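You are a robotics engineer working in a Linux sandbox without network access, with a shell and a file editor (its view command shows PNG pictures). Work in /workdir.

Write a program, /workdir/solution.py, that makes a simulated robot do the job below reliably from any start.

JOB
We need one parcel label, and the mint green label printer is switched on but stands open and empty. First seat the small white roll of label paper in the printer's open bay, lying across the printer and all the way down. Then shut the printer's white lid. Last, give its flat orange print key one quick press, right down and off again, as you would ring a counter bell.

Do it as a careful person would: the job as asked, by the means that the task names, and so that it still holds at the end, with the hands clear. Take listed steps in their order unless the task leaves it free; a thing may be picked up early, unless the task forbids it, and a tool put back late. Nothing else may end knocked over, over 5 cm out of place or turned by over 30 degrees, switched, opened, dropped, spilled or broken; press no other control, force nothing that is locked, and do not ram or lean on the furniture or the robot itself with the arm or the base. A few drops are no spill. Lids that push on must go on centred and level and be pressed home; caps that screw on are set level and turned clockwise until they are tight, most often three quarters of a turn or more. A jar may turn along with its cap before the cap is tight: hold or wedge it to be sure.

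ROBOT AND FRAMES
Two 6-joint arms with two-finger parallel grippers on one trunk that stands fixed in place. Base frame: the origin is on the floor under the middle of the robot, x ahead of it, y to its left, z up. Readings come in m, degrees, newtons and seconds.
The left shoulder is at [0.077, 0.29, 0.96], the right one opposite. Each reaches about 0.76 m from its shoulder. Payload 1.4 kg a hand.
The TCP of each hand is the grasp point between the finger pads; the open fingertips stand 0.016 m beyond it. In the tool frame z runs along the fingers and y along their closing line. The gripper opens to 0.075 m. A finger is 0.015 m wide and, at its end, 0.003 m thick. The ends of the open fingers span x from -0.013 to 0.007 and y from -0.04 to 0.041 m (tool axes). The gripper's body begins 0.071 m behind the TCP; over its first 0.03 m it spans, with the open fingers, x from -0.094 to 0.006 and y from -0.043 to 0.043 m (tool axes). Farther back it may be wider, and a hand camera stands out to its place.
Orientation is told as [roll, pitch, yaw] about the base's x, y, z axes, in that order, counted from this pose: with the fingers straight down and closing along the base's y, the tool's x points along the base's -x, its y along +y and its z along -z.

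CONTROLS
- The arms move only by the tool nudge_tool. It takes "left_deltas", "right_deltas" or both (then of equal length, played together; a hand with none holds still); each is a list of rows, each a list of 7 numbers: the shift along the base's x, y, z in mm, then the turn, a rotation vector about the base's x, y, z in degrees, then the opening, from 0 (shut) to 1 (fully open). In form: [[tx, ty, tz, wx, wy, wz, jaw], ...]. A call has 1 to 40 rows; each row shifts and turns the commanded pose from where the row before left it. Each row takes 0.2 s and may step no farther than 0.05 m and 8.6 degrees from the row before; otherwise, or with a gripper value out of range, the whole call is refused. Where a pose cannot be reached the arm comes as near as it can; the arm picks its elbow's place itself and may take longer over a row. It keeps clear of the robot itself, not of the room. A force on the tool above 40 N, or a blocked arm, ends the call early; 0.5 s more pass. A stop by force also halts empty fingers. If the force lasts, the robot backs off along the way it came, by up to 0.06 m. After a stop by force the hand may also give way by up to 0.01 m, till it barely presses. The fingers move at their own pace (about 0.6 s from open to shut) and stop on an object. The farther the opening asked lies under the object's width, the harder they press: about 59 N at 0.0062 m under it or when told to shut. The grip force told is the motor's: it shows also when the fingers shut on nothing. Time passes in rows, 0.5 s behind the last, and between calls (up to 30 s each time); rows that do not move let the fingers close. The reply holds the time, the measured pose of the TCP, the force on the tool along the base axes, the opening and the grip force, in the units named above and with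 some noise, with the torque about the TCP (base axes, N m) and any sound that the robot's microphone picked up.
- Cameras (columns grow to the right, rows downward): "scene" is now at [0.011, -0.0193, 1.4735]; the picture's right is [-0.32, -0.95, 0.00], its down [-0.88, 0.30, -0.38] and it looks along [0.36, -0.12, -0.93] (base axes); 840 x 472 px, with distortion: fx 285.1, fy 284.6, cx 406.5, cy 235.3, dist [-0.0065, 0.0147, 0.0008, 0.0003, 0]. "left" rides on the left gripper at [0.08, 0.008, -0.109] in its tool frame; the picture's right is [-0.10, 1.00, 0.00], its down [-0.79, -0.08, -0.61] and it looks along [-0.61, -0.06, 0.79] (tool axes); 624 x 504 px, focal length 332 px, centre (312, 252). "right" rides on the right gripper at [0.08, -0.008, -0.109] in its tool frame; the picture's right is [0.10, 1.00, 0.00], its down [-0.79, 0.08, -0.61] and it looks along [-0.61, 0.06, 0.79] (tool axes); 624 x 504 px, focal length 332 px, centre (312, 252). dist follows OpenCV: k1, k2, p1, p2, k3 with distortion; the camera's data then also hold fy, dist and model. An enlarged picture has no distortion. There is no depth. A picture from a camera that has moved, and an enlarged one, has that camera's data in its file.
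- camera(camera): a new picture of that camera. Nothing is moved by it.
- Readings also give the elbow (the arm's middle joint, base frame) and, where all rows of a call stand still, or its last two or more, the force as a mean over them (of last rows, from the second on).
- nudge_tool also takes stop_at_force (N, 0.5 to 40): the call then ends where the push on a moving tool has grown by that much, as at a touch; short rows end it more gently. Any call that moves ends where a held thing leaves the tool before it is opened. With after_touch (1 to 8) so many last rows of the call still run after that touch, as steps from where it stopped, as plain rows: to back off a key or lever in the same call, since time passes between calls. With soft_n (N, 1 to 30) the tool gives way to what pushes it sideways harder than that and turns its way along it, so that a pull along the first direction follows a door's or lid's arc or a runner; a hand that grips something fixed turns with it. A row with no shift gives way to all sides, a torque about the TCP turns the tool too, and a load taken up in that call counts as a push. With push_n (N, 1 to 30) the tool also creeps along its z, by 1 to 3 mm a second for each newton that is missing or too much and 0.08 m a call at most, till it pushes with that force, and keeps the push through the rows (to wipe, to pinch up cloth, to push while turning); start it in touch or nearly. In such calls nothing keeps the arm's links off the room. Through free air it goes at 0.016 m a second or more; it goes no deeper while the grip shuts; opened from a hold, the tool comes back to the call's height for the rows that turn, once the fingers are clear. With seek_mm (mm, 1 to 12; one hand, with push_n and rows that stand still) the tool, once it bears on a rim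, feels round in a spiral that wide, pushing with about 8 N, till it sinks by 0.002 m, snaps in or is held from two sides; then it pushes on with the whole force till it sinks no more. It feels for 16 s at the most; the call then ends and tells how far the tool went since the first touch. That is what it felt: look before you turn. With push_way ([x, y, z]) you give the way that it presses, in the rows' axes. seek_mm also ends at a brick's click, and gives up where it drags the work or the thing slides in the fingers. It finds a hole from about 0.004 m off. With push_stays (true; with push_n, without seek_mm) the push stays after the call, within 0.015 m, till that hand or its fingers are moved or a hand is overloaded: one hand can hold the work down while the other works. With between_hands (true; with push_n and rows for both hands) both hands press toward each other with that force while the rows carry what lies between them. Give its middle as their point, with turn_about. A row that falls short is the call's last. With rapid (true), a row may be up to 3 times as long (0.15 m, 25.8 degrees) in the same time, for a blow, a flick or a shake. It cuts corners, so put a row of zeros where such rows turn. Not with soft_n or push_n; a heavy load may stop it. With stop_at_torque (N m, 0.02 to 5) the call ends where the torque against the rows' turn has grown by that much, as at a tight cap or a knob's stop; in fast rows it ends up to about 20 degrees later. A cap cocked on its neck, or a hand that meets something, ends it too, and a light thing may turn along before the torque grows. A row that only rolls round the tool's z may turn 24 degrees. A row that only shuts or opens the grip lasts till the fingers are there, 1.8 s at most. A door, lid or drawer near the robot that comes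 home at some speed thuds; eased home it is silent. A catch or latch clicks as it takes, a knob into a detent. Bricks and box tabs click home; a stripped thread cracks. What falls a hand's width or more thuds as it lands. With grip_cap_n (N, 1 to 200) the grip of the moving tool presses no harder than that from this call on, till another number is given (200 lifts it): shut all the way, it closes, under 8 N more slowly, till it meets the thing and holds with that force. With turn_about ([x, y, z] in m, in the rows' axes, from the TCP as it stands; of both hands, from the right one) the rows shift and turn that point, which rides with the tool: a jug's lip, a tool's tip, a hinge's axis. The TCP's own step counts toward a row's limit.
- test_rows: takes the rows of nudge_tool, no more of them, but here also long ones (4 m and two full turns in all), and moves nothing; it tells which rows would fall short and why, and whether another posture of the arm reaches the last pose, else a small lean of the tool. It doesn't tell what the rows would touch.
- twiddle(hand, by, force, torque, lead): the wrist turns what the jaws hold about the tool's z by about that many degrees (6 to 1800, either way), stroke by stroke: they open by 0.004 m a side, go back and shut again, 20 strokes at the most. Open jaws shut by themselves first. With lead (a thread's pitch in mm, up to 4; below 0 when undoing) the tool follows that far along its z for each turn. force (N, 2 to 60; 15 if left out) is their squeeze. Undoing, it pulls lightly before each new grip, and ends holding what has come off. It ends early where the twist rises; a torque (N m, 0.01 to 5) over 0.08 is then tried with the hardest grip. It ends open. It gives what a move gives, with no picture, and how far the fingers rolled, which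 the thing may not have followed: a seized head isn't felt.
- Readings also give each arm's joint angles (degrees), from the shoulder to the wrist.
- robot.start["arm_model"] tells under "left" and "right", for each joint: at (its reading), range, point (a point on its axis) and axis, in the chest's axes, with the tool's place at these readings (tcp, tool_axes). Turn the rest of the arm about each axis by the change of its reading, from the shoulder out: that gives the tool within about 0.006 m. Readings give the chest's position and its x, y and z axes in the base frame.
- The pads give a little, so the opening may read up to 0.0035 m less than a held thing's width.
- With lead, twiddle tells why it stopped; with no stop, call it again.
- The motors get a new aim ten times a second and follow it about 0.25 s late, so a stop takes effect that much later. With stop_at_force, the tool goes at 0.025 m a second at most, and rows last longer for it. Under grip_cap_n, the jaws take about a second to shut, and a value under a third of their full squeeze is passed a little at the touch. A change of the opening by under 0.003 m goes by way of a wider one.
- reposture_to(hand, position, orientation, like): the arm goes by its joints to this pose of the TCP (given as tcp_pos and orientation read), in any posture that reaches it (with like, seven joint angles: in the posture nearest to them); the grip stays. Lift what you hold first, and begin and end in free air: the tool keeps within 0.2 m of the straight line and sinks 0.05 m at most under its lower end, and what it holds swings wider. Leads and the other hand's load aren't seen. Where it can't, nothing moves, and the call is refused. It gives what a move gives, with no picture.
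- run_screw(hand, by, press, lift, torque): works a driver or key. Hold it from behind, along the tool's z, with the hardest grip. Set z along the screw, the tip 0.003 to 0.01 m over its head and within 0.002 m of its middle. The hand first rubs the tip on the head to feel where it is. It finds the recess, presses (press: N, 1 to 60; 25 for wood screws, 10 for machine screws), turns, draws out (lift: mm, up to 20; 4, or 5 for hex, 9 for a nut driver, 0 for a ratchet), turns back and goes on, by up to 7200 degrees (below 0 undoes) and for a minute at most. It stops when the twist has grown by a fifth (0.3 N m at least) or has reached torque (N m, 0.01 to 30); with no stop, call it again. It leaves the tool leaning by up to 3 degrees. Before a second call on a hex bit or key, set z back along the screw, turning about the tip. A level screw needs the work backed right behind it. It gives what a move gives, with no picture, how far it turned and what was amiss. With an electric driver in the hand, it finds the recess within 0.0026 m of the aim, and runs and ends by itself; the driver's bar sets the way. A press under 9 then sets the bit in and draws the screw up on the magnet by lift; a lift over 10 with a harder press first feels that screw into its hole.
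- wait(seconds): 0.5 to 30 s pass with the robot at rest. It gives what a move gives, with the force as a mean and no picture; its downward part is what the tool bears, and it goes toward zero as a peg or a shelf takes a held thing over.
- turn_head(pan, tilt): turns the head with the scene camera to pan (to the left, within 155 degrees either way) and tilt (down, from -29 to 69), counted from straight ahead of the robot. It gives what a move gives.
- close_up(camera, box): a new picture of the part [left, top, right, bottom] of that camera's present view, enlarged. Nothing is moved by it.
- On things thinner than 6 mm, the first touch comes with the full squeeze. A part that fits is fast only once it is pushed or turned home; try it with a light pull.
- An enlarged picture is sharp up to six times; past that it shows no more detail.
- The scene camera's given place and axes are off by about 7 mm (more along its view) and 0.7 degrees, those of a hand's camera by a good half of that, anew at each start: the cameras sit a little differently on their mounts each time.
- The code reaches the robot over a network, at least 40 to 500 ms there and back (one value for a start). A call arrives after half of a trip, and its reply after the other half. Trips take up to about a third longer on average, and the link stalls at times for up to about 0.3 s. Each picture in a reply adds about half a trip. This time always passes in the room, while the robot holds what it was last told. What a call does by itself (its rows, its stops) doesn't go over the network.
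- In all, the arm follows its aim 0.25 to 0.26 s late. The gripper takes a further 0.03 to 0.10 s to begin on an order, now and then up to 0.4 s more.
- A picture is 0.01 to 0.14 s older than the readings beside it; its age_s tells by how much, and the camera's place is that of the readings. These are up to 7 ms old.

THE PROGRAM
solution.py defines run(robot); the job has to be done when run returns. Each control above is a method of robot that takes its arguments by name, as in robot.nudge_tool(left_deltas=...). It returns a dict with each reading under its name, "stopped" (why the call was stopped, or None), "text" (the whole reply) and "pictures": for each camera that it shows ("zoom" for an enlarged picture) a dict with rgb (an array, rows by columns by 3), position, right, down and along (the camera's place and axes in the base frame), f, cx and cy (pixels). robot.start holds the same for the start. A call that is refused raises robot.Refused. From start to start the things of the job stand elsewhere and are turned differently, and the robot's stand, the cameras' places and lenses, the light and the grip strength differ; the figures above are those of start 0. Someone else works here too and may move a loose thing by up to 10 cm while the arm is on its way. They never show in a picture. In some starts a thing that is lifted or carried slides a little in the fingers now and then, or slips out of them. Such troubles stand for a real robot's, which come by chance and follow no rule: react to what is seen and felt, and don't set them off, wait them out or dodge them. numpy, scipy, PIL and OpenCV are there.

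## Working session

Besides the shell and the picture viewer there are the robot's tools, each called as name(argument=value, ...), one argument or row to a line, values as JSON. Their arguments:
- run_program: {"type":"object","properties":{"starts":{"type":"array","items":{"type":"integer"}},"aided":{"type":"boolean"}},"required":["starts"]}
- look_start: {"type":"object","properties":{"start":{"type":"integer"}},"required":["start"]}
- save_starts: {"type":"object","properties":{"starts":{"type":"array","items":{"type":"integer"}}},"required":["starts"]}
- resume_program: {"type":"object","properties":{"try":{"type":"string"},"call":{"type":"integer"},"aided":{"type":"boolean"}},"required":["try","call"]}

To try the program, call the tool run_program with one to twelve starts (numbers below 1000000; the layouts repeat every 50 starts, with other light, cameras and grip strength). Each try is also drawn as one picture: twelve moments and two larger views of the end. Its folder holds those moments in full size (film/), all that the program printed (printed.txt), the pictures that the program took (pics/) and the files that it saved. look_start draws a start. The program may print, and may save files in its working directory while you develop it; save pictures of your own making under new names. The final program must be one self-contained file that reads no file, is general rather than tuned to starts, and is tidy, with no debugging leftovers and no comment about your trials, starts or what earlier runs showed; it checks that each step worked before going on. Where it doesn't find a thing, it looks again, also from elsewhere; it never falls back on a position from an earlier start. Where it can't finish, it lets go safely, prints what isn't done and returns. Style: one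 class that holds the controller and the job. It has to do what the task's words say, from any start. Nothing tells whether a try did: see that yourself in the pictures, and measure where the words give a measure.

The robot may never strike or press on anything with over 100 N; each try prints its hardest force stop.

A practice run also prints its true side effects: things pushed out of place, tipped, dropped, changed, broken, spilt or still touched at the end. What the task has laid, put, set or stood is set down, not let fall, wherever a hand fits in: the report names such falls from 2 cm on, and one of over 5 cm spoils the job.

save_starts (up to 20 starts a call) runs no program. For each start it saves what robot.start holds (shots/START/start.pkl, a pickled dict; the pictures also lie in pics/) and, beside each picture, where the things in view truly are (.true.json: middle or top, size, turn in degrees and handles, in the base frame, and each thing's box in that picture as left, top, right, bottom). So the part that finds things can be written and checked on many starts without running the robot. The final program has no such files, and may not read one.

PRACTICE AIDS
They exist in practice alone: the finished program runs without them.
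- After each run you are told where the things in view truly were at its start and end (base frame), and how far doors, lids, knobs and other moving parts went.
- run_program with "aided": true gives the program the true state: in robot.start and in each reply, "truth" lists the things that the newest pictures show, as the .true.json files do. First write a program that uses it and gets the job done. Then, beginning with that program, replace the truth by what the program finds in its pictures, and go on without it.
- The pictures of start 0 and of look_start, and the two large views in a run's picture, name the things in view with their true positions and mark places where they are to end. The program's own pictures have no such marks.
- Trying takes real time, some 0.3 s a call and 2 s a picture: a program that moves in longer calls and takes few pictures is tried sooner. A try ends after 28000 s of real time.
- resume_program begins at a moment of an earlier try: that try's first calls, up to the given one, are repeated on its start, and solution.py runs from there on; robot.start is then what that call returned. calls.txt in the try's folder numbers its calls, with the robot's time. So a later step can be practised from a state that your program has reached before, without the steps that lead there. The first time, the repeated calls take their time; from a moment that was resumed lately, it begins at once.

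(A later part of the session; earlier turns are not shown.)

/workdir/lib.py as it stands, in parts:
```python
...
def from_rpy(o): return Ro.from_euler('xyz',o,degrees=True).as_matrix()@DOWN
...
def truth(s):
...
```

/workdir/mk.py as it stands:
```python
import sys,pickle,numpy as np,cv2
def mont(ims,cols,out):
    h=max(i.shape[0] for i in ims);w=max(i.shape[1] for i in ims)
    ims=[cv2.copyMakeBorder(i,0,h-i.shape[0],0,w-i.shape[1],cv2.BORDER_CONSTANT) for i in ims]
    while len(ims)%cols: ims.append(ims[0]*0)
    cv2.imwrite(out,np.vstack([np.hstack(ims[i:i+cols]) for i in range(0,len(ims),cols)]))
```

View /workdir/v/a.png

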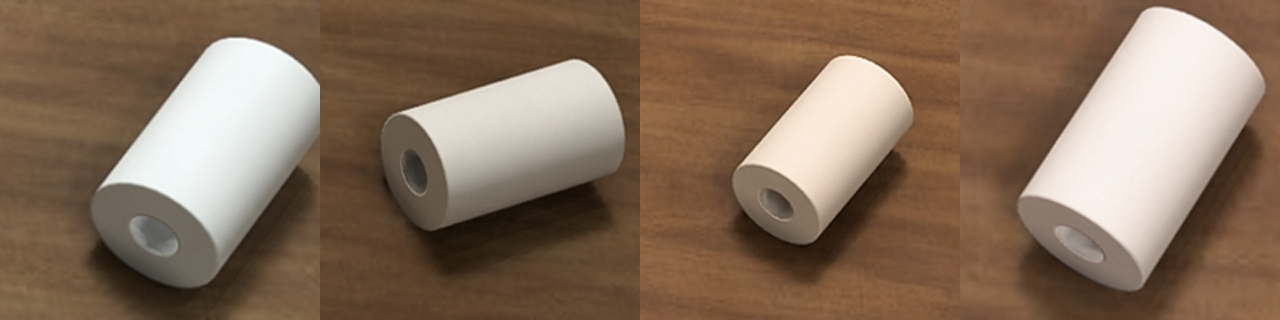

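```bash
cd /workdir; cat > p1_geo.py <<'E'
"""Load a label roll into a label printer, shut its lid and tap its print key.

Lengths are in metres (shape tables in millimetres) and angles in degrees. A pose is a 4 x 4 matrix.
The printer's frame lies on the desk under the middle of the bay, x toward the output tray, z up.
The roll's frame lies in its middle, x along its axis.
"""
from collections import namedtuple

import cv2
import numpy as np
from scipy.spatial.transform import Rotation

MM = 0.001
X, Y, Z = np.eye(3)
DOWN = np.diag([-1.0, 1.0, -1.0])  # the tool's axes with the fingers straight down


# ---------------------------------------------------------------- geometry

def turn(axis, degrees):
    return Rotation.from_rotvec(np.multiply.outer(degrees, axis), degrees=True).as_matrix()


def turn_vector(rotation):
    return Rotation.from_matrix(rotation).as_rotvec(degrees=True)


def pose(position=(0, 0, 0), rotation=np.eye(3)):
    position, rotation = np.asarray(position, float), np.asarray(rotation, float)
    result = np.zeros(np.broadcast_shapes(position.shape[:-1], rotation.shape[:-2]) + (4, 4))
    result[..., :3, :3], result[..., :3, 3], result[..., 3, 3] = rotation, position, 1
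    return result


def inverse(frame):
    return np.linalg.inv(frame)


def carry(frame, points):
    """Points given in a frame, as seen from outside it."""
    return points @ np.swapaxes(frame[..., :3, :3], -1, -2) + frame[..., None, :3, 3]


def shifted(frame, shift):
    return pose(frame[..., :3, 3] + shift, frame[..., :3, :3])


def unit(vectors):
    return vectors / (np.linalg.norm(vectors, axis=-1, keepdims=True) + 1e-12)


def heading(frame):
    return np.degrees(np.arctan2(frame[1, 0], frame[0, 0]))


def gap(a, b):
    """Distance and angle between two poses."""
    return np.linalg.norm(a[:3, 3] - b[:3, 3]), np.linalg.norm(turn_vector(a[:3, :3] @ b[:3, :3].T))


def between(a, b, step=0.03, degrees=7.0):
    """Poses on the straight way from a to b, b included."""
    distance, angle = gap(a, b)
    count = int(np.ceil(max(distance / step, angle / degrees, 1e-6)))
    share = np.arange(1, count + 1) / count
    spin = turn_vector(b[:3, :3] @ a[:3, :3].T)
    return pose(a[:3, 3] + np.outer(share, b[:3, 3] - a[:3, 3]), turn(spin, share) @ a[:3, :3])


E
cat > p2_shapes.py <<'E'
# ---------------------------------------------------------------- shapes

WOOD, MINT, WHITE = (125, 85, 55), (180, 210, 190), (225, 220, 212)
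ORANGE, GREY, BLACK = (235, 140, 110), (85, 85, 90), (35, 35, 35)

DESK_HEIGHT = 0.75
ROLL_RADIUS, ROLL_HALF_LENGTH, CORE_RADIUS = 0.0155, 0.026, 0.0055
HINGE = np.array([-44, 0, 54]) * MM
LID_OPEN = 105.0

# Boxes as x from, x to, y from, y to, z from, z to, edge radius, colour.
BODY_BOXES = [
    (-44, 106, -50, 50, 0, 12, 1, MINT),  # base
    (37, 106, -50, 50, 12, 58, 3, MINT),  # print head
    (-44, 37, 46, 50, 12, 50, 1, MINT),  # walls of the bay
    (-44, 37, -50, -46, 12, 50, 1, MINT),
    (-44, -40, -46, 46, 12, 50, 1, MINT),
    (-28, 28, 29, 33, 12, 36, 1, WHITE),  # guides for the roll's ends
    (-28, 28, -33, -29, 12, 36, 1, WHITE),
    (13, 16, -29, 29, 12, 15, 0.5, WHITE),  # rails on the bay's floor
    (-16, -13, -29, 29, 12, 15, 0.5, WHITE),
    (66, 88, 17, 39, 58, 66, 2, ORANGE),  # print key
    (56, 68, -18, -6, 58, 68, 2, GREY),  # power switch
    (106, 158, -36, 36, 0, 3, 0.5, WHITE),  # output tray
    (157, 160, -37, 37, 0, 7, 1, WHITE),
]
LID_BOXES = [(0, 85, -50, 50, -2, 2, 1.5, WHITE), (60, 80, -15, 15, 2, 10, 1.5, WHITE)]

Boxes = namedtuple("Boxes", "frames halves radii colours")


def lid_frame(angle):
    return pose(HINGE, turn(-Y, angle))


def printer_boxes(lid_angle):
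    """The printer with its lid at this angle; with None, without the lid."""
    rows = [(pose(), box) for box in BODY_BOXES]
    if lid_angle is not None:
        rows += [(lid_frame(lid_angle), box) for box in LID_BOXES]
    spans = np.array([box[:6] for _, box in rows], float).reshape(-1, 3, 2) * MM
    frames = np.array([frame for frame, _ in rows]) @ pose(spans.mean(2))
    return Boxes(frames, np.diff(spans)[..., 0] / 2, np.array([box[6] for _, box in rows]) * MM,
                 np.array([box[7] for _, box in rows], float))


def cast(boxes, eye, rays):
    """For each ray: the distance to the first box that it meets (or inf), that box and the face's normal."""
    axes = boxes.frames[:, :3, :3]
    start = np.einsum("bi,bij->bj", eye - boxes.frames[:, :3, 3], axes)
    way = rays @ axes + 1e-12
    middle, spread = -start[:, None] / way, boxes.halves[:, None] / np.abs(way)
    enter, leave = middle - spread, (middle + spread).min(2)
    reach = enter.max(2)
    reach[(reach > leave) | (reach < 0)] = np.inf
    box, ray = reach.argmin(0), np.arange(len(rays))
    face = enter[box, ray].argmax(1)
    return reach[box, ray], box, -np.sign(way[box, ray, face])[:, None] * axes[box, :, face]


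E
cat > p3_vision.py <<'E'
# ---------------------------------------------------------------- vision

View = namedtuple("View", "camera focal centre features clear")
Edges = namedtuple("Edges", "points across contrast")  # places, directions across, colour steps that way
Fit = namedtuple("Fit", "pose match count")  # match: the share of the expected edges that is really there


def features(rgb):
    """Brightness and two hue channels, whose steps depend little on exposure and colour cast."""
    red, green, blue = np.moveaxis(np.log(np.asarray(rgb, np.float32) + 12), -1, 0)
    return np.stack([(red + green + blue) / 5, 2 * (green - red), 1.2 * (blue - green)], -1)


def lit(colour, upness):
    return features(np.asarray(colour) * (0.62 + 0.38 * np.clip(upness, 0, 1))[..., None])


def make_view(picture):
    rgb, focal, centre = picture["rgb"], picture["f"], np.array([picture["cx"], picture["cy"]]) - 0.5
    if "dist" in picture:
        lens = np.array([[focal, 0, centre[0]], [0, picture["fy"], centre[1]], [0, 0, 1]])
        plain = np.array([[focal, 0, centre[0]], [0, focal, centre[1]], [0, 0, 1]])
        rgb = cv2.undistort(rgb, lens, np.asarray(picture["dist"], float), None, plain)
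    axes = Rotation.from_matrix(np.column_stack([picture["right"], picture["down"], picture["along"]]))
    return View(pose(picture["position"], axes.as_matrix()), focal, centre,
                cv2.GaussianBlur(features(rgb), (0, 0), 0.7), np.ones(rgb.shape[:2], np.uint8))


def project(view, points):
    local = carry(inverse(view.camera), np.atleast_2d(points))
    return view.centre + view.focal * local[..., :2] / np.maximum(local[..., 2:], 0.01)


def on_plane(view, pixels, height):
    """Where the pixels' rays meet the level plane at this height."""
    rays = np.column_stack([(pixels - view.centre) / view.focal, np.ones(len(pixels))]) @ view.camera[:3, :3].T
    eye = view.camera[:3, 3]
    return eye + rays * (height - eye[2]) / np.minimum(rays[:, 2:], -0.05)


def masked(view, solids, margin):
    """The view with the convex hulls of these point sets marked as hidden."""
    hidden = np.zeros_like(view.clear)
    for points in solids:
        outline = np.clip(project(view, points), -5000, 5000).round().astype(np.int32)
        cv2.fillConvexPoly(hidden, cv2.convexHull(outline), 1)
    return view._replace(clear=view.clear & (1 - cv2.dilate(hidden, np.ones((2 * margin + 1,) * 2, np.uint8))))


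def sample(image, pixels):
    pixels = pixels.astype(np.float32)
    return cv2.remap(image, pixels[..., 0], pixels[..., 1], cv2.INTER_LINEAR, borderValue=0)


def box_edges(boxes, eye, spacing=0.003):
    """Points on the edges of the boxes that show from the eye."""
    parts = []
    for index, (frame, half, radius) in enumerate(zip(boxes.frames, boxes.halves, boxes.radii)):
        for k in range(3):
            i, j = (k + 1) % 3, (k + 2) % 3
            run = half[k] - radius - 0.001
            count = int(2 * run / spacing + 0.5)
            if count < 1:
                continue
            places = np.outer((2 * np.arange(count) + 1 - count) / count * run, frame[:3, k]) + frame[:3, 3]
            for a, b in ((1, 1), (1, -1), (-1, 1), (-1, -1)):
                first, second = a * frame[:3, i], b * frame[:3, j]
                parts.append(np.hstack([places + first * half[i] + second * half[j],
                                        np.tile(np.r_[frame[:3, k], first, second, index], (count, 1))]))
    table = np.vstack(parts)
    sight = table[:, :3] - eye
    facing = np.stack([(sight * table[:, 6:9]).sum(1) < 0, (sight * table[:, 9:12]).sum(1) < 0])
    table, crease = table[facing.any(0)], facing.all(0)[facing.any(0)]
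    points, outward, owner = table[:, :3], table[:, 6:9] + table[:, 9:12], table[:, 12].astype(int)
    across = unit(np.cross(points - eye, table[:, 3:6]))
    across *= np.sign((across * outward).sum(1, keepdims=True) + 1e-9)
    distance = np.linalg.norm(points - eye, axis=1)
    looks, own, hidden = [], False, False
    for side in (1, -1):
        reach, box, normal = cast(boxes, eye, unit(points + side * 0.0007 * across - eye))
        met = np.isfinite(reach)
        looks.append(np.where(met[:, None], lit(boxes.colours[box], normal[:, 2]), features(WOOD)))
        own = own | (met & (box == owner))
        hidden = hidden | ((reach < distance - 0.004) & (box != owner))
    contrast = looks[0] - looks[1]
    rounded = points + boxes.radii[owner, None] * (np.where(crease[:, None], unit(outward), across) - outward)
    keep = own & ~hidden & (np.linalg.norm(contrast, axis=1) > 0.15)
    return Edges(rounded[keep], across[keep], contrast[keep])


def roll_edges(eye, up, behind=WOOD):
    """Points on the roll's outline, its near rim and its core, as they show from the eye."""
    angles = np.radians(np.arange(0, 360, 9))
    ring = np.outer(np.cos(angles), Y) + np.outer(np.sin(angles), Z)
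    front = ring @ eye > ROLL_RADIUS
    outside, mantle = features(behind), lit(WHITE, ring @ up)
    parts = []
    for end in (1, -1):
        rim = end * ROLL_HALF_LENGTH * X + ROLL_RADIUS * ring
        across = unit(np.cross(rim - eye, np.cross(X, ring)))
        if end * eye[0] > ROLL_HALF_LENGTH + 0.1 * np.linalg.norm(eye):
            across *= np.sign((across * ring).sum(1, keepdims=True))
            face = lit(WHITE, end * up[0]) - 0.1 * X
            parts.append((rim, across, np.where(front[:, None], mantle, outside) - face))
            core = rim - (ROLL_RADIUS - CORE_RADIUS) * ring
            parts.append((core[::3], across[::3], np.tile(0.2 * X, (len(core[::3]), 1))))
        else:
            across *= np.sign(end * across[:, :1])
            parts.append((rim[front], across[front], (outside - mantle)[front]))
    toward = unit(eye * (Y + Z))
    lean = ROLL_RADIUS / max(np.hypot(eye[1], eye[2]), 1.01 * ROLL_RADIUS)
    line = np.outer(np.linspace(-0.92, 0.92, 20) * ROLL_HALF_LENGTH, X)
    for side in (1, -1):
        normal = lean * toward + side * np.sqrt(1 - lean ** 2) * np.cross(X, toward)
        parts.append((line + ROLL_RADIUS * normal, np.tile(normal, (len(line), 1)),
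                      np.tile(outside - lit(WHITE, normal @ up), (len(line), 1))))
    edges = Edges(*map(np.vstack, zip(*parts)))
    return some(edges, np.linalg.norm(edges.contrast, axis=1) > 0.15)


def some(edges, keep):
    return Edges(*(column[keep] for column in edges))


def printer_shape(lid_angle):
    boxes = printer_boxes(lid_angle)
    return lambda eye, up: box_edges(boxes, eye)


def shown(view, shape, frame):
    """The shape's edges for a thing at this pose, with their pixels and normals in the picture."""
    edges = shape((inverse(frame) @ view.camera)[:3, 3], frame[2, :3])
    pixels = project(view, carry(frame, edges.points))
    return edges, pixels, unit(project(view, carry(frame, edges.points + 1e-4 * edges.across)) - pixels)


def find_steps(view, pixels, normals, contrast, span):
    """Along each normal: how far off the expected colour step lies, how strong it is, and whether it can show."""
    offsets = np.arange(-span - 1, span + 2)
    line = pixels[:, None] + offsets[:, None] * normals[:, None]
    size = np.linalg.norm(contrast, axis=1)
    profile = np.einsum("nkc,nc->nk", sample(view.features, line), contrast) / size[:, None] ** 2
    clear = sample(view.clear, line) > 0
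    slope = np.gradient(profile, axis=1) * (clear & np.roll(clear, 1, 1) & np.roll(clear, -1, 1))
    inner = slope[:, 1:-1]
    peaks = np.where((inner >= slope[:, :-2]) & (inner >= slope[:, 2:]), np.minimum(inner, 0.25), 0)
    best = (peaks * np.exp(-0.5 * (offsets[1:-1] / (0.8 * span)) ** 2)).argmax(1)
    row = np.arange(len(pixels))
    before, at, after = (slope[row, best + k] for k in range(3))
    shift = np.clip(0.5 * (before - after) / np.minimum(before - 2 * at + after, -1e-6), -0.5, 0.5)
    return offsets[best + 1] + shift, peaks[row, best], clear[:, span - 1:span + 4].all(1)


def refine(view, shape, guess, slack, pivot=None, spans=(10, 6, 4, 3)):
    """Fit a thing's pose to the picture. slack: how far it may shift along and turn about the guess's axes."""
    pivot = guess[:3, 3] if pivot is None else pivot
    slack, axes = np.asarray(slack, float), guess[:3, :3]

    def moved(change):
        spin = turn(axes @ (change * slack)[3:], 1.0)
        return pose(pivot - spin @ pivot + axes @ (change * slack)[:3], spin) @ guess

    change = np.zeros(6)
    for span in spans:
        edges, pixels, normals = shown(view, shape, moved(change))
        if len(pixels) < 12:
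            return Fit(guess, 0.0, 0)
        offset, strength, clear = find_steps(view, pixels, normals, edges.contrast, span)
        found = clear & (strength > 0.04)
        trust = found * np.minimum(strength / 0.15, 1) * np.minimum(np.linalg.norm(edges.contrast, axis=1) / 0.5, 1)

        def miss(change):
            return ((project(view, carry(moved(change), edges.points)) - pixels) * normals).sum(1) - offset

        slopes = np.column_stack([(miss(change + 0.01 * step) - miss(change)) * 100 for step in np.eye(6)])
        for scale in (span / 2, span / 3, span / 4, span / 4):
            error = miss(change)
            weight = 0.25 * trust / (1 + (error / scale) ** 2) / max(scale, 1)
            change = change - np.linalg.solve(slopes.T * weight @ slopes + np.eye(6),
                                              slopes.T @ (weight * error) + change)
    agree = found & (np.abs(miss(change)) < 1.5)
    return Fit(moved(change), agree.sum() / max(clear.sum(), 12), int(agree.sum()))


def search(view, shape, guess, size, spread, turns, keep=3):
    """The likeliest poses of a thing of this size within spread of the guess, turned on the desk by any of turns."""
    distance = np.linalg.norm(guess[:3, 3] - view.camera[:3, 3])
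    blur = max(1.0, 0.018 * size * view.focal / distance)
    smooth = cv2.GaussianBlur(view.features, (0, 0), blur)
    slopes = np.concatenate([np.gradient(smooth, axis=1), np.gradient(smooth, axis=0)], 2) * 2.5 * blur
    slopes = np.pad(slopes * view.clear[..., None], ((1, 1), (1, 1), (0, 0)))
    span = spread * view.focal / distance
    steps = np.arange(-span, span + 1, max(1.5 * blur, span / 16))
    shifts = np.stack(np.meshgrid(steps, steps), -1).reshape(-1, 2)
    ranked = []
    for angle in turns:
        frame = pose(guess[:3, 3], turn(guess[:3, 2], angle) @ guess[:3, :3])
        edges, pixels, normals = shown(view, shape, frame)
        few = slice(None, None, len(pixels) // 200 + 1)
        expected = (edges.contrast / (edges.contrast ** 2).sum(1, keepdims=True))[few]
        expected = np.hstack([expected * normals[few, :1], expected * normals[few, 1:]]).astype(np.float32)
        at = np.clip(pixels[few] + shifts[:, None] + 1.5, 0, np.array(slopes.shape[1::-1]) - 1).astype(int)
        score = np.clip(np.einsum("snc,nc->sn", slopes[at[..., 1], at[..., 0]], expected), -0.6, 0.6).mean(1)
        centre = project(view, frame[:3, 3]) + shifts[score.argmax()]
        ranked.append((score.max(), pose(on_plane(view, centre, frame[2, 3])[0], frame[:3, :3])))
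    return [frame for _, frame in sorted(ranked, key=lambda entry: -entry[0])[:keep]]


E
cat > dbg.py <<'E'
import pickle,json,time,sys
exec(open('/workdir/p1_geo.py').read()+open('/workdir/p2_shapes.py').read()+open('/workdir/p3_vision.py').read())
np.set_printoptions(precision=4,suppress=True,linewidth=170)
from mk import mont
from lib import truth,from_rpy
def overlay(rgb,view,shape,frame,k=2,crop=True,im=None):
    if im is None: im=cv2.resize(rgb[:,:,::-1],None,fx=k,fy=k,interpolation=cv2.INTER_CUBIC)
    e,px,n=shown(view,shape,frame);off,st,cl=find_steps(view,px,n,e.contrast,3)
    for p,o,s,c in zip(px,off,st,cl):
        col=(255,0,0) if not c else (0,160,0) if (s>0.04 and abs(o)<1.5) else (0,0,255)
        cv2.circle(im,tuple(((p+0.5)*k*16-8).astype(int)),20,col,-1,cv2.LINE_AA,4)
    if crop:
        lo=np.maximum(px.min(0)*k-20,0).astype(int);hi=(px.max(0)*k+20).astype(int);im=im[lo[1]:hi[1],lo[0]:hi[0]]
    return im
E
cat > t1.py <<'E'
from dbg import *
ims=[];out=[]
for r in ['009_start9','009_start14','009_start2','009_start8','007_start10']:
    L=pickle.load(open(f'runs/{r}/log.pkl','rb'));O,yaw,rc,ryaw=truth(r.split('start')[1]);G=pose(O,turn(Z,yaw))
    for l in L:
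        if l['tag']=='pz' or l['tag'][0]=='h':
            v=make_view(l['pic']);t=time.time();sh=printer_shape(105)
            if l['tag']=='pz':
                c=search(v,sh,pose(O+[0.02,-0.02,0]),0.2,0.06,np.arange(0,360,6));sl=[.02,.02,.012,1,1,5]
            else:
                v=v._replace(clear=1-cv2.dilate(cv2.morphologyEx((l['pic']['rgb'].max(2)<60).astype('uint8'),cv2.MORPH_OPEN,np.ones((7,7))),np.ones((9,9))))
                c=search(v,sh,G,0.2,0.04,np.arange(-8,9,4));sl=[.02,.02,.012,4,4,5]
            t1=time.time()
            f=max((refine(v,sh,g,sl) for g in c),key=lambda f:f.match)
            print(r,l['tag'],round(f.match,2),f.count,(f.pose[:3,3]-O)*1000,turn_vector(f.pose[:3,:3]@G[:3,:3].T),round(t1-t,2),round(time.time()-t1,2))
            out.append((l['pic']['rgb'],tuple(v),f.pose))
            if len(out) in(1,3,6,8): ims.append(overlay(l['pic']['rgb'],v,sh,f.pose))
pickle.dump(out,open('fits.pkl','wb'))
mont(ims,2,'v/a.png')
E
python3 t1.py
```

```text
009_start9 pz 0.66 422 [  7.2101 -12.9113  -3.9541] [-0.2779  0.8479 -0.8944] 1.91 0.26
009_start14 pz 0.45 349 [ 9.9109  1.3114 -5.5307] [ 0.8045 -0.725   0.1752] 2.0 0.26
009_start2 pz 0.68 414 [ 8.1752 -3.5695 -1.8777] [ 0.1578 -0.2705 -0.5789] 1.79 0.24
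009_start8 pz 0.47 332 [ 3.6431  0.1034 -7.1726] [-0.0676 -0.7129  0.1794] 1.8 0.26
007_start10 pz 0.56 391 [-6.5171 -4.192   3.8091] [ 0.6853  0.5832 -0.6024] 2.64 0.36
007_start10 h0_0 0.56 398 [-0.3415  6.5504  3.4877] [ 0.4883 -0.2381 -0.9397] 0.26 0.34
007_start10 h0_-25 0.77 225 [1.5071 8.1008 3.8767] [ 1.268  -0.3397 -0.3498] 0.19 0.31
007_start10 h65_0 0.59 412 [-6.8828  6.4816  3.0291] [ 0.6256  0.6925 -0.9748] 0.2 0.3
007_start10 h65_20 0.6 407 [-7.1784  5.0483  3.9431] [ 0.2638  0.7719 -0.9591] 0.25 0.29
007_start10 h120_0 0.58 360 [-7.65    1.7941  1.4628] [ 1.0536  0.9294 -0.3746] 0.25 0.28
007_start10 h-40_0 0.69 395 [3.8532 4.4152 3.5841] [ 1.1796  0.8107 -1.031 ] 0.19 0.26
```

View /workdir/v/a.png

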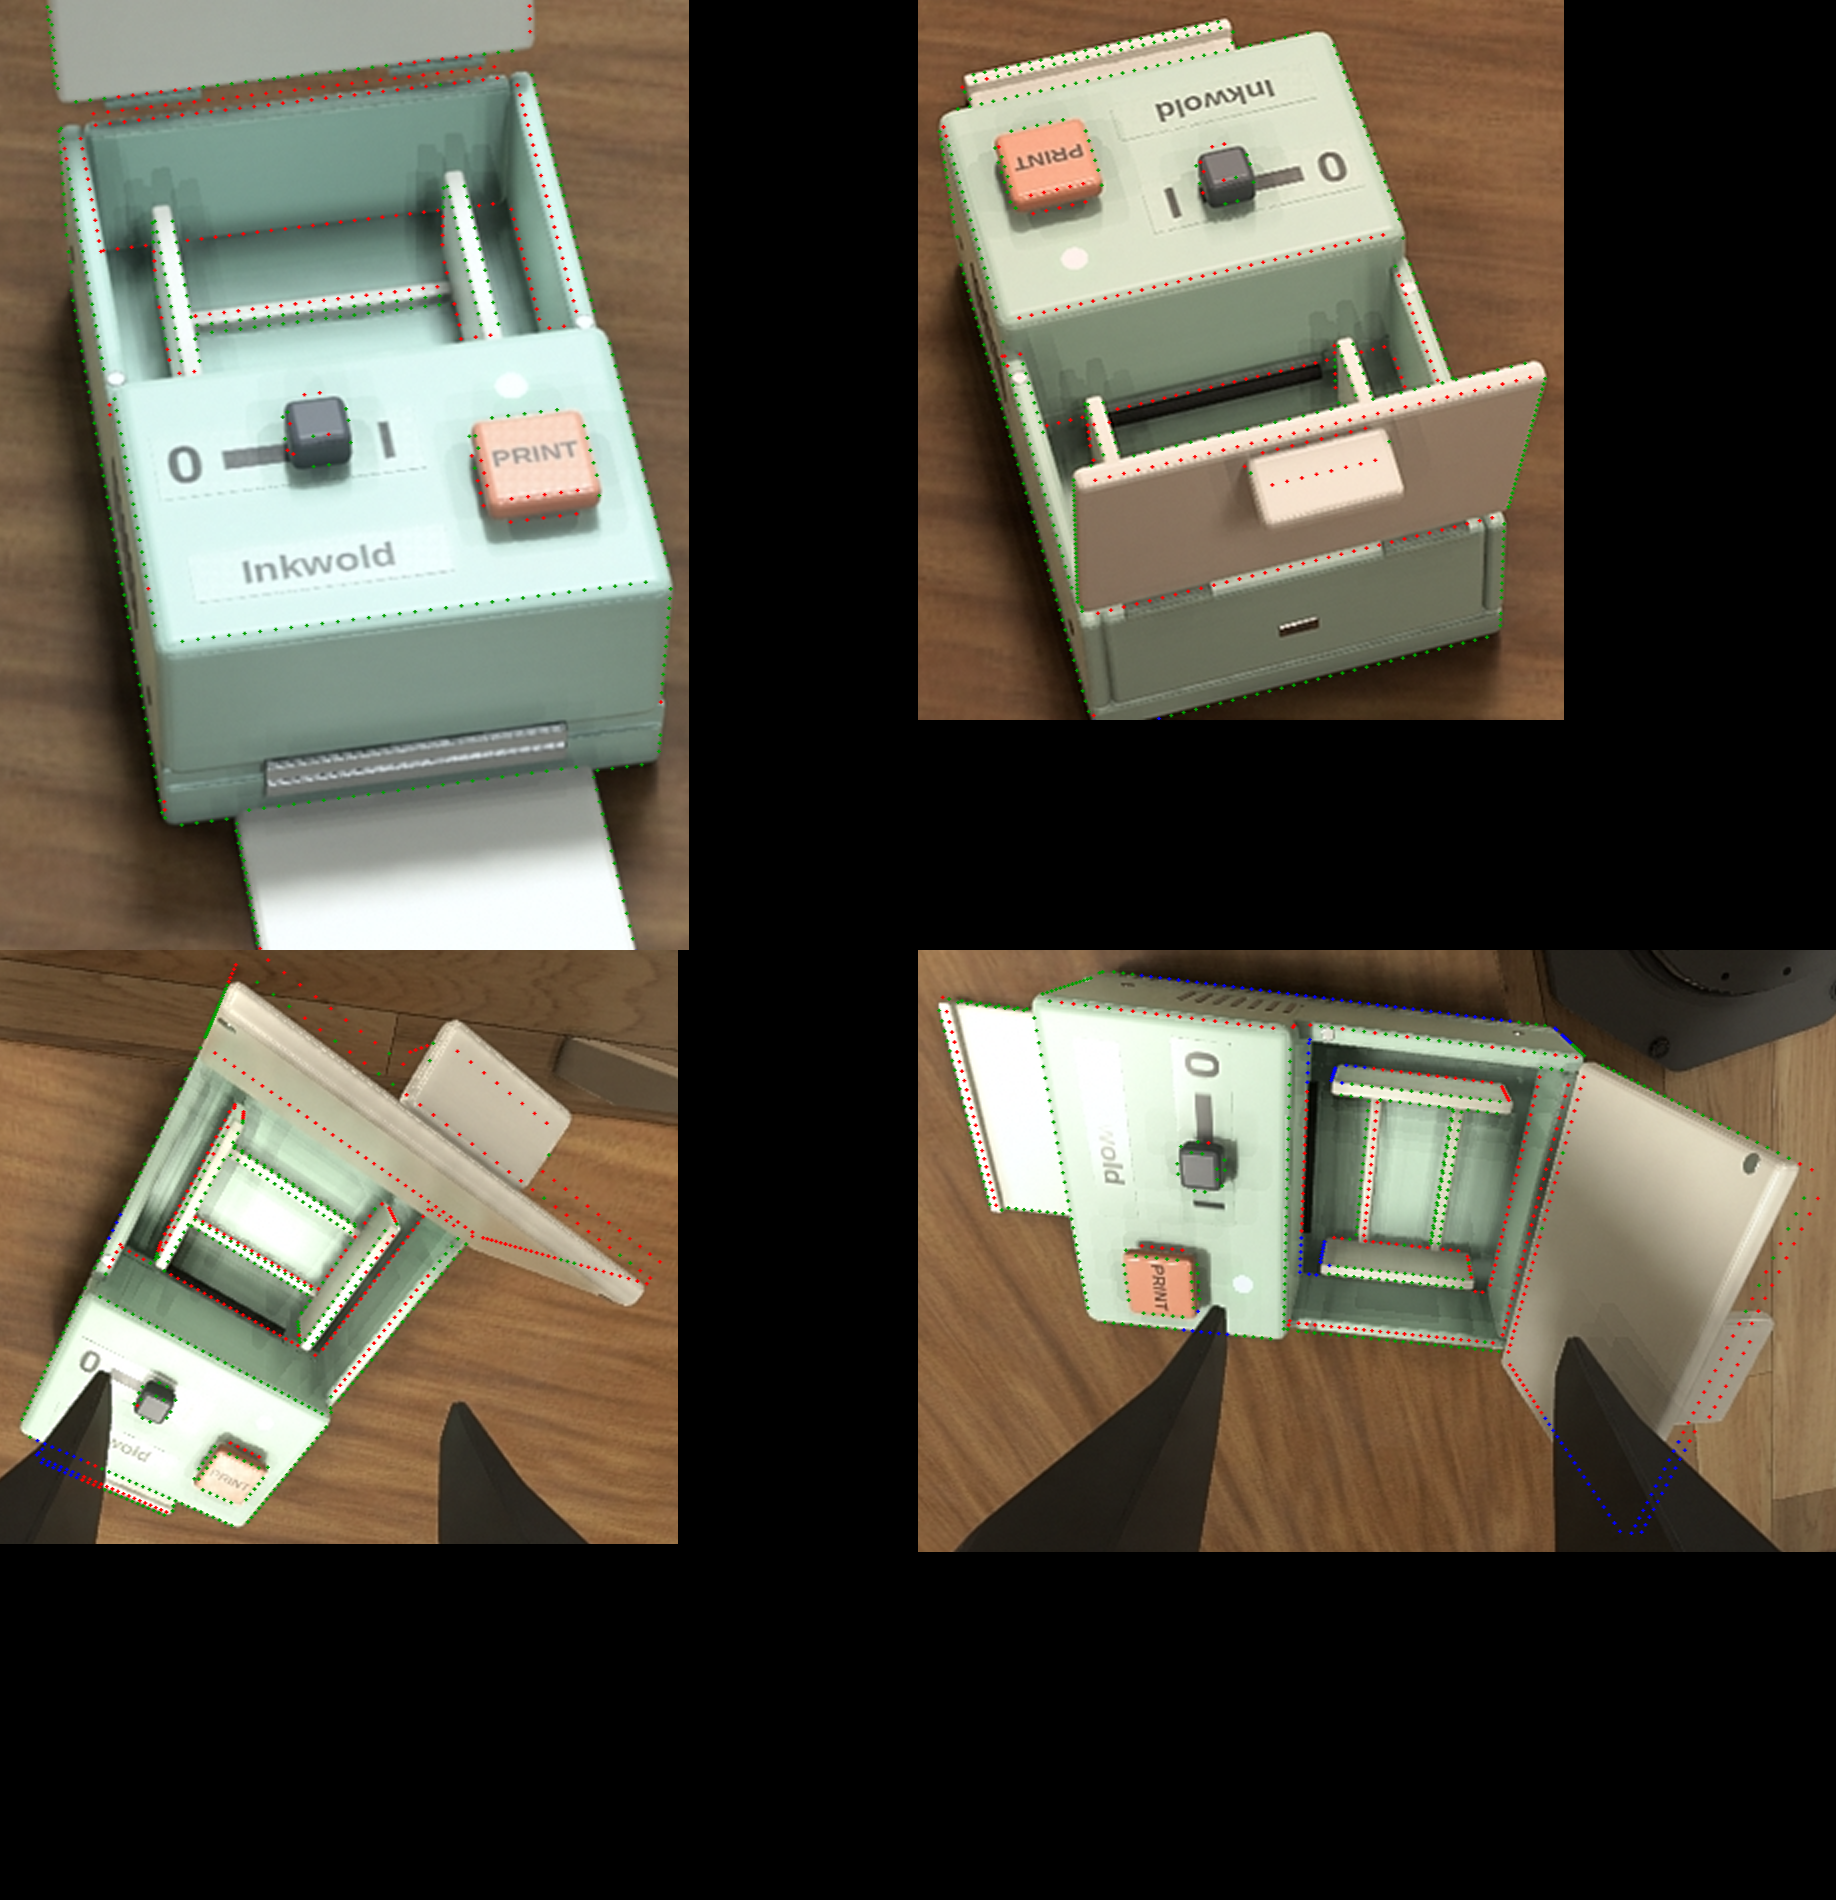

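```bash
cd /workdir; python3 - <<'E'
s=open('p3_vision.py').read()
s=s.replace("""    keep = own & ~hidden & (np.linalg.norm(contrast, axis=1) > 0.15)
    return Edges(rounded""","""    telling = (np.linalg.norm(contrast[:, 1:], axis=1) > 0.15) | (contrast[:, 0] < -0.15) | crease
    keep = own & ~hidden & telling & (np.linalg.norm(contrast, axis=1) > 0.15)
    return Edges(rounded""")
open('p3_vision.py','w').write(s)
s=open('p2_shapes.py').read()
s=s.replace("LID_BOXES = [(0, 85, -50, 50, -2, 2, 1.5, WHITE), (60, 80, -15, 15, 2, 10, 1.5, WHITE)]","LID_BOXES = [(4, 79, -50, 50, -4, 0, 1.5, WHITE), (72, 78, -15, 15, 0, 20, 1.5, WHITE)]")
open('p2_shapes.py','w').write(s)
E
cat > dims.py <<'E'
from dbg import *
import dbg,re
src=open('p3_vision.py').read();a=src.index('def box_edges');b=src.index('def roll_edges')
exec(src[a:b].replace('def box_edges','def be2').replace('return Edges(rounded[keep], across[keep], contrast[keep])','return Edges(rounded[keep], across[keep], contrast[keep]),table[keep]'),dbg.__dict__)
P=dict(bx0=-44,hx1=106,w=50,hx0=37,hz=58,wi=46,wz=50,bwx=-40,bwz=50,c0=-28,c1=28,cyi=29,cyo=33,cz=36,r0=13,r1=16,r2=-16,r3=-13,rz=15,k0=66,k1=88,k2=17,k3=39,kz=66,s0=56,s1=68,s2=-18,s3=-6,sz=68,tw=36,tz=3,t0=157,t1=160,tlw=37,tlz=7,l0=4,l1=79,lw=50,l2=-4,l3=0,a0=72,a1=78,aw=15,a3=20,fz=12)
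def setp(p):
    globals().update(p)
    dbg.BODY_BOXES[:]=[(bx0,hx1,-w,w,0,fz,1,MINT),(hx0,hx1,-w,w,fz,hz,3,MINT),(bx0,hx0,wi,w,fz,wz,1,MINT),(bx0,hx0,-w,-wi,fz,wz,1,MINT),(bx0,bwx,-wi,wi,fz,bwz,1,MINT),
    (c0,c1,cyi,cyo,fz,cz,1,WHITE),(c0,c1,-cyo,-cyi,fz,cz,1,WHITE),(r0,r1,-cyi,cyi,fz,rz,.5,WHITE),(r2,r3,-cyi,cyi,fz,rz,.5,WHITE),(k0,k1,k2,k3,hz,kz,2,ORANGE),(s0,s1,s2,s3,hz,sz,2,GREY),(hx1,t0+1,-tw,tw,0,tz,.5,WHITE),(t0,t1,-tlw,tlw,0,tlz,1,WHITE)]
    dbg.LID_BOXES[:]=[(l0,l1,-lw,lw,l2,l3,1.5,WHITE),(a0,a1,-aw,aw,l3,a3,1.5,WHITE)]
    return np.array([b[:6] for b in dbg.BODY_BOXES+dbg.LID_BOXES],float)
K=list(P);B0=setp(P);dB=np.array([setp({**P,k:P[k]+1})-B0 for k in K]);P0=dict(P)
F=[[r,View(*v),f] for r,v,f in pickle.load(open('fits.pkl','rb'))]
for span in [7,6,5,4,3,3,2,2]:
    setp(P);bx=printer_boxes(105);sh=printer_shape(105);H=np.eye(len(K))/9;g=-np.array([P[k]-P0[k] for k in K])/9;m=[]
    for k in ('w','fz'): i=K.index(k);H[i,i]+=1e3
    for ks,val in ((('k0','k1'),154),(('k2','k3'),56)):
        v=np.array([k in ks for k in K],float);H+=100*np.outer(v,v);g+=100*v*(val-sum(P[k] for k in ks))
    for it in F:
        f=refine(it[1],sh,it[2],[.02,.02,.02,4,4,4],spans=(4,3));it[2]=fr=f.pose;v=it[1];m.append(f.match)
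        e,tb=dbg.be2(bx,(inverse(fr)@v.camera)[:3,3]);_,px,n=shown(v,sh,fr);off,st,cl=find_steps(v,px,n,e.contrast,span)
        ow=tb[:,12].astype(int);mv=np.zeros((len(K),len(px),3))
        for c in (6,9):
            loc=np.einsum('ni,nij->nj',tb[:,c:c+3],bx.frames[ow,:3,:3]);ax=np.abs(loc).argmax(1);sg=np.sign(loc[np.arange(len(ax)),ax])
            mv+=(dB[:,ow,2*ax+(sg>0)]*sg)[...,None]*tb[:,c:c+3]*MM
        J=np.array([((project(v,carry(fr,e.points+d))-px)*n).sum(1) for d in mv]).T
        Jp=np.array([((project(v,carry(fr,e.points+d))-px)*n).sum(1) for d in [X*MM,Y*MM,Z*MM]+[np.cross(a,e.points)*0.01 for a in (X,Y,Z)]]).T
        wt=cl*(st>0.04)*np.minimum(st/0.15,1)/(1+(off/(span/2.5))**2)*0.2
        A=Jp.T*wt@Jp+np.eye(6)*1e-3;C=J.T*wt@Jp
        H+=J.T*wt@J-C@np.linalg.solve(A,C.T);g+=J.T@(wt*off)-C@np.linalg.solve(A,Jp.T@(wt*off))
    d=np.linalg.solve(H,g);P={k:P[k]+x for k,x in zip(K,d)}
    print(np.round(m,2))
print({k:round(float(v),1) for k,v in P.items()});setp(P)
mont([overlay(F[i][0],F[i][1],printer_shape(105),F[i][2],1.5) for i in (0,2,5,7)],2,'v/a.png')
E
python3 dims.py
```

```text
[0.67 0.44 0.67 0.47 0.62 0.68 0.83 0.65 0.67 0.53 0.66]
[0.8  0.85 0.9  0.7  0.88 0.89 0.93 0.91 0.9  0.85 0.93]
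[0.85 0.88 0.92 0.84 0.91 0.88 0.94 0.9  0.9  0.83 0.9 ]
[0.84 0.88 0.93 0.85 0.89 0.89 0.92 0.9  0.89 0.83 0.88]
[0.83 0.88 0.93 0.85 0.88 0.89 0.92 0.9  0.89 0.83 0.88]
[0.83 0.89 0.93 0.85 0.88 0.89 0.92 0.9  0.89 0.84 0.88]
[0.83 0.89 0.93 0.85 0.88 0.89 0.92 0.9  0.89 0.84 0.87]
[0.83 0.88 0.93 0.85 0.88 0.88 0.91 0.9  0.89 0.85 0.87]
{'bx0': -42.9, 'hx1': 106.8, 'w': 50.1, 'hx0': 37.0, 'hz': 55.9, 'wi': 45.1, 'wz': 45.6, 'bwx': -42.3, 'bwz': 45.7, 'c0': -28.0, 'c1': 27.6, 'cyi': 28.9, 'cyo': 33.1, 'cz': 34.1, 'r0': 11.9, 'r1': 16.0, 'r2': -16.2, 'r3': -12.1, 'rz': 13.1, 'k0': 66.0, 'k1': 88.0, 'k2': 16.9, 'k3': 39.1, 'kz': 64.4, 's0': 56.2, 's1': 67.7, 's2': -17.7, 's3': -6.0, 'sz': 66.0, 'tw': 36.1, 'tz': 2.6, 't0': 155.9, 't1': 160.3, 'tlw': 36.1, 'tlz': 6.3, 'l0': -0.7, 'l1': 78.3, 'lw': 49.9, 'l2': -4.7, 'l3': 0.6, 'a0': 70.8, 'a1': 76.1, 'aw': 15.1, 'a3': 16.7, 'fz': 11.9}
```

```bash
cd /workdir; sed -i "s/for k in ('w','fz')/for k in ('w','hz')/; s/a3=20,fz=12)/a3=16,fz=12,bz=2,tb=1)/; s/(bx0,hx1,-w,w,0,fz,1,MINT)/(bx0,hx1,-w,w,bz,fz,2,MINT)/; s/-tw,tw,0,tz/-tw,tw,tb,tz/; s/-tlw,tlw,0,tlz/-tlw,tlw,tb,tlz/; s/wz=50,bwx=-40,bwz=50/wz=48,bwx=-39,bwz=48/; s/l0=4,l1=79/l0=1,l1=80/; s/tb=dbg/tbl=dbg/; s/tb\[/tbl[/g" dims.py; python3 dims.py | tail -2
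```

```text
[0.82 0.89 0.94 0.88 0.89 0.89 0.93 0.9  0.89 0.86 0.9 ]
{'bx0': -42.8, 'hx1': 106.8, 'w': 50.0, 'hx0': 37.1, 'hz': 58.0, 'wi': 45.1, 'wz': 47.8, 'bwx': -42.1, 'bwz': 47.6, 'c0': -27.9, 'c1': 27.6, 'cyi': 28.8, 'cyo': 33.1, 'cz': 36.3, 'r0': 12.1, 'r1': 16.1, 'r2': -16.0, 'r3': -12.0, 'rz': 15.3, 'k0': 66.0, 'k1': 88.0, 'k2': 16.9, 'k3': 39.1, 'kz': 66.5, 's0': 56.3, 's1': 67.7, 's2': -17.7, 's3': -6.0, 'sz': 68.0, 'tw': 36.0, 'tz': 4.9, 't0': 155.8, 't1': 160.2, 'tlw': 35.9, 'tlz': 8.5, 'l0': 1.2, 'l1': 80.1, 'lw': 49.9, 'l2': -5.5, 'l3': -0.1, 'a0': 72.5, 'a1': 78.0, 'aw': 15.0, 'a3': 15.9, 'fz': 12.0, 'bz': 1.7, 'tb': 1.4}
```

View /workdir/v/a.png

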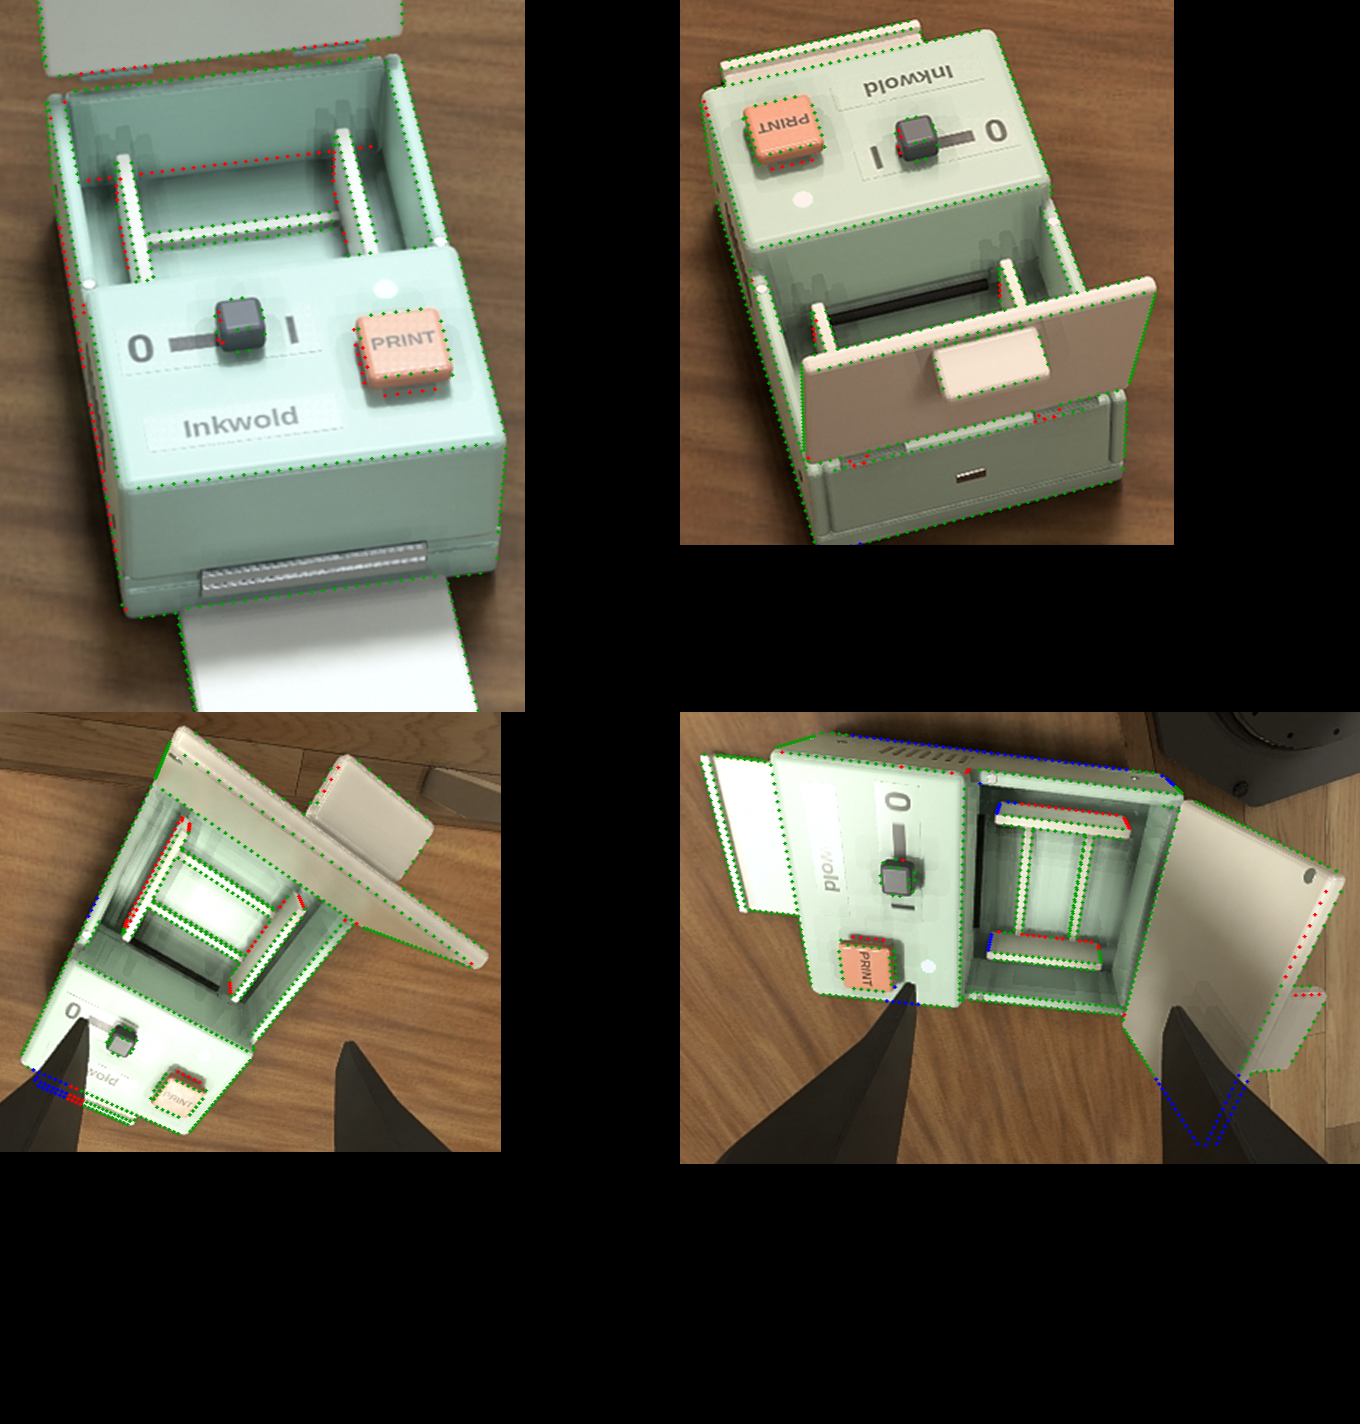

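```bash
cd /workdir; python3 - <<'E'
s=open('p2_shapes.py').read()
a=s.index("BODY_BOXES = [");b=s.index("Boxes = namedtuple")
s=s[:a]+'''BODY_BOXES = [
    (-43, 107, -50, 50, 1.5, 12, 2, MINT),  # base
    (37, 107, -50, 50, 12, 58, 3, MINT),  # print head
    (-43, 37, 45, 50, 12, 48, 1, MINT),  # walls of the bay
    (-43, 37, -50, -45, 12, 48, 1, MINT),
    (-43, -39, -45, 45, 12, 48, 1, MINT),
    (-28, 28, 29, 33, 12, 36, 1, WHITE),  # guides for the roll's ends
    (-28, 28, -33, -29, 12, 36, 1, WHITE),
    (12, 16, -29, 29, 12, 15, 0.5, WHITE),  # rails on the bay's floor
    (-16, -12, -29, 29, 12, 15, 0.5, WHITE),
    (66, 88, 17, 39, 60, 66.3, 2, ORANGE),  # print key
    (56, 68, -18, -6, 58, 68, 2, GREY),  # power switch
    (107, 157, -36, 36, 1.5, 5, 0.5, WHITE),  # output tray
    (156, 160, -36, 36, 1.5, 8.5, 1, WHITE),
]
LID_BOXES = [(1, 80, -50, 50, -5.5, 0, 1.5, WHITE), (72.5, 78, -15, 15, 0, 16, 1.5, WHITE)]  # plate and tab

'''+s[b:]
open('p2_shapes.py','w').write(s)
E
cat > fing.py <<'E'
from dbg import *
from scipy.optimize import least_squares
D=[]
def add(key,pic,st,h):
    v=make_view(pic);T=pose(st[h+'_tcp_pos'],from_rpy(st[h+'_orientation']));cam=inverse(T)@v.camera
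    D.append((key,v._replace(camera=cam),st[h+'_opening'],pic['rgb']))
for s in range(40):
    st=pickle.load(open(f'shots/{s}/start.pkl','rb'))
    for h in('left','right'): add((s,h),st['pictures'][h],st,h)
for h in (0,1): print(np.mean([d[1].camera[:3,3] for d in D[h::2]],0)*1000,np.std([d[1].camera[:3,3] for d in D[h::2]],0)*1000,np.std([turn_vector(d[1].camera[:3,:3]@D[h][1].camera[:3,:3].T) for d in D[h::2]],0),set(d[1].focal for d in D))
for r,s in(('007_start10',10),('008_start13',13)):
    for l in pickle.load(open(f'runs/{r}/log.pkl','rb')):
        if l['tag'][0] in 'fh': add((s,'right'),l['pic'],l['st'],'right')
pickle.dump([(a,tuple(b),c,d) for a,b,c,d in D],open('fd.pkl','wb'))
ims=[]
for i in (-1,-3,-4):
    k,v,o,rgb=D[i];im=cv2.resize(np.clip(255*(rgb[190:420,150:490,::-1]/255)**0.55,0,255).astype('uint8'),None,fx=2,fy=2,interpolation=cv2.INTER_CUBIC)
    for z in(16,0,-20,-40):
        for sd in(1,-1):
            for x in (0,):
                p=(project(v,np.array([x*MM,sd*o/2,z*MM]))[0]-[150,190]+.5)*2;cv2.circle(im,tuple(p.astype(int)),3,(0,0,255),-1)
    ims.append(im)
mont(ims,3,'v/a.png')
E
python3 fing.py
```

```text
[  80.0666    7.8337 -109.4338] [0.2443 0.2868 0.1588] [0.0595 0.0501 0.0544] {332.3}
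[  80.1687   -7.8373 -110.5997] [0.7165 0.7252 0.1916] [0.0475 0.0478 0.0603] {332.3}
```

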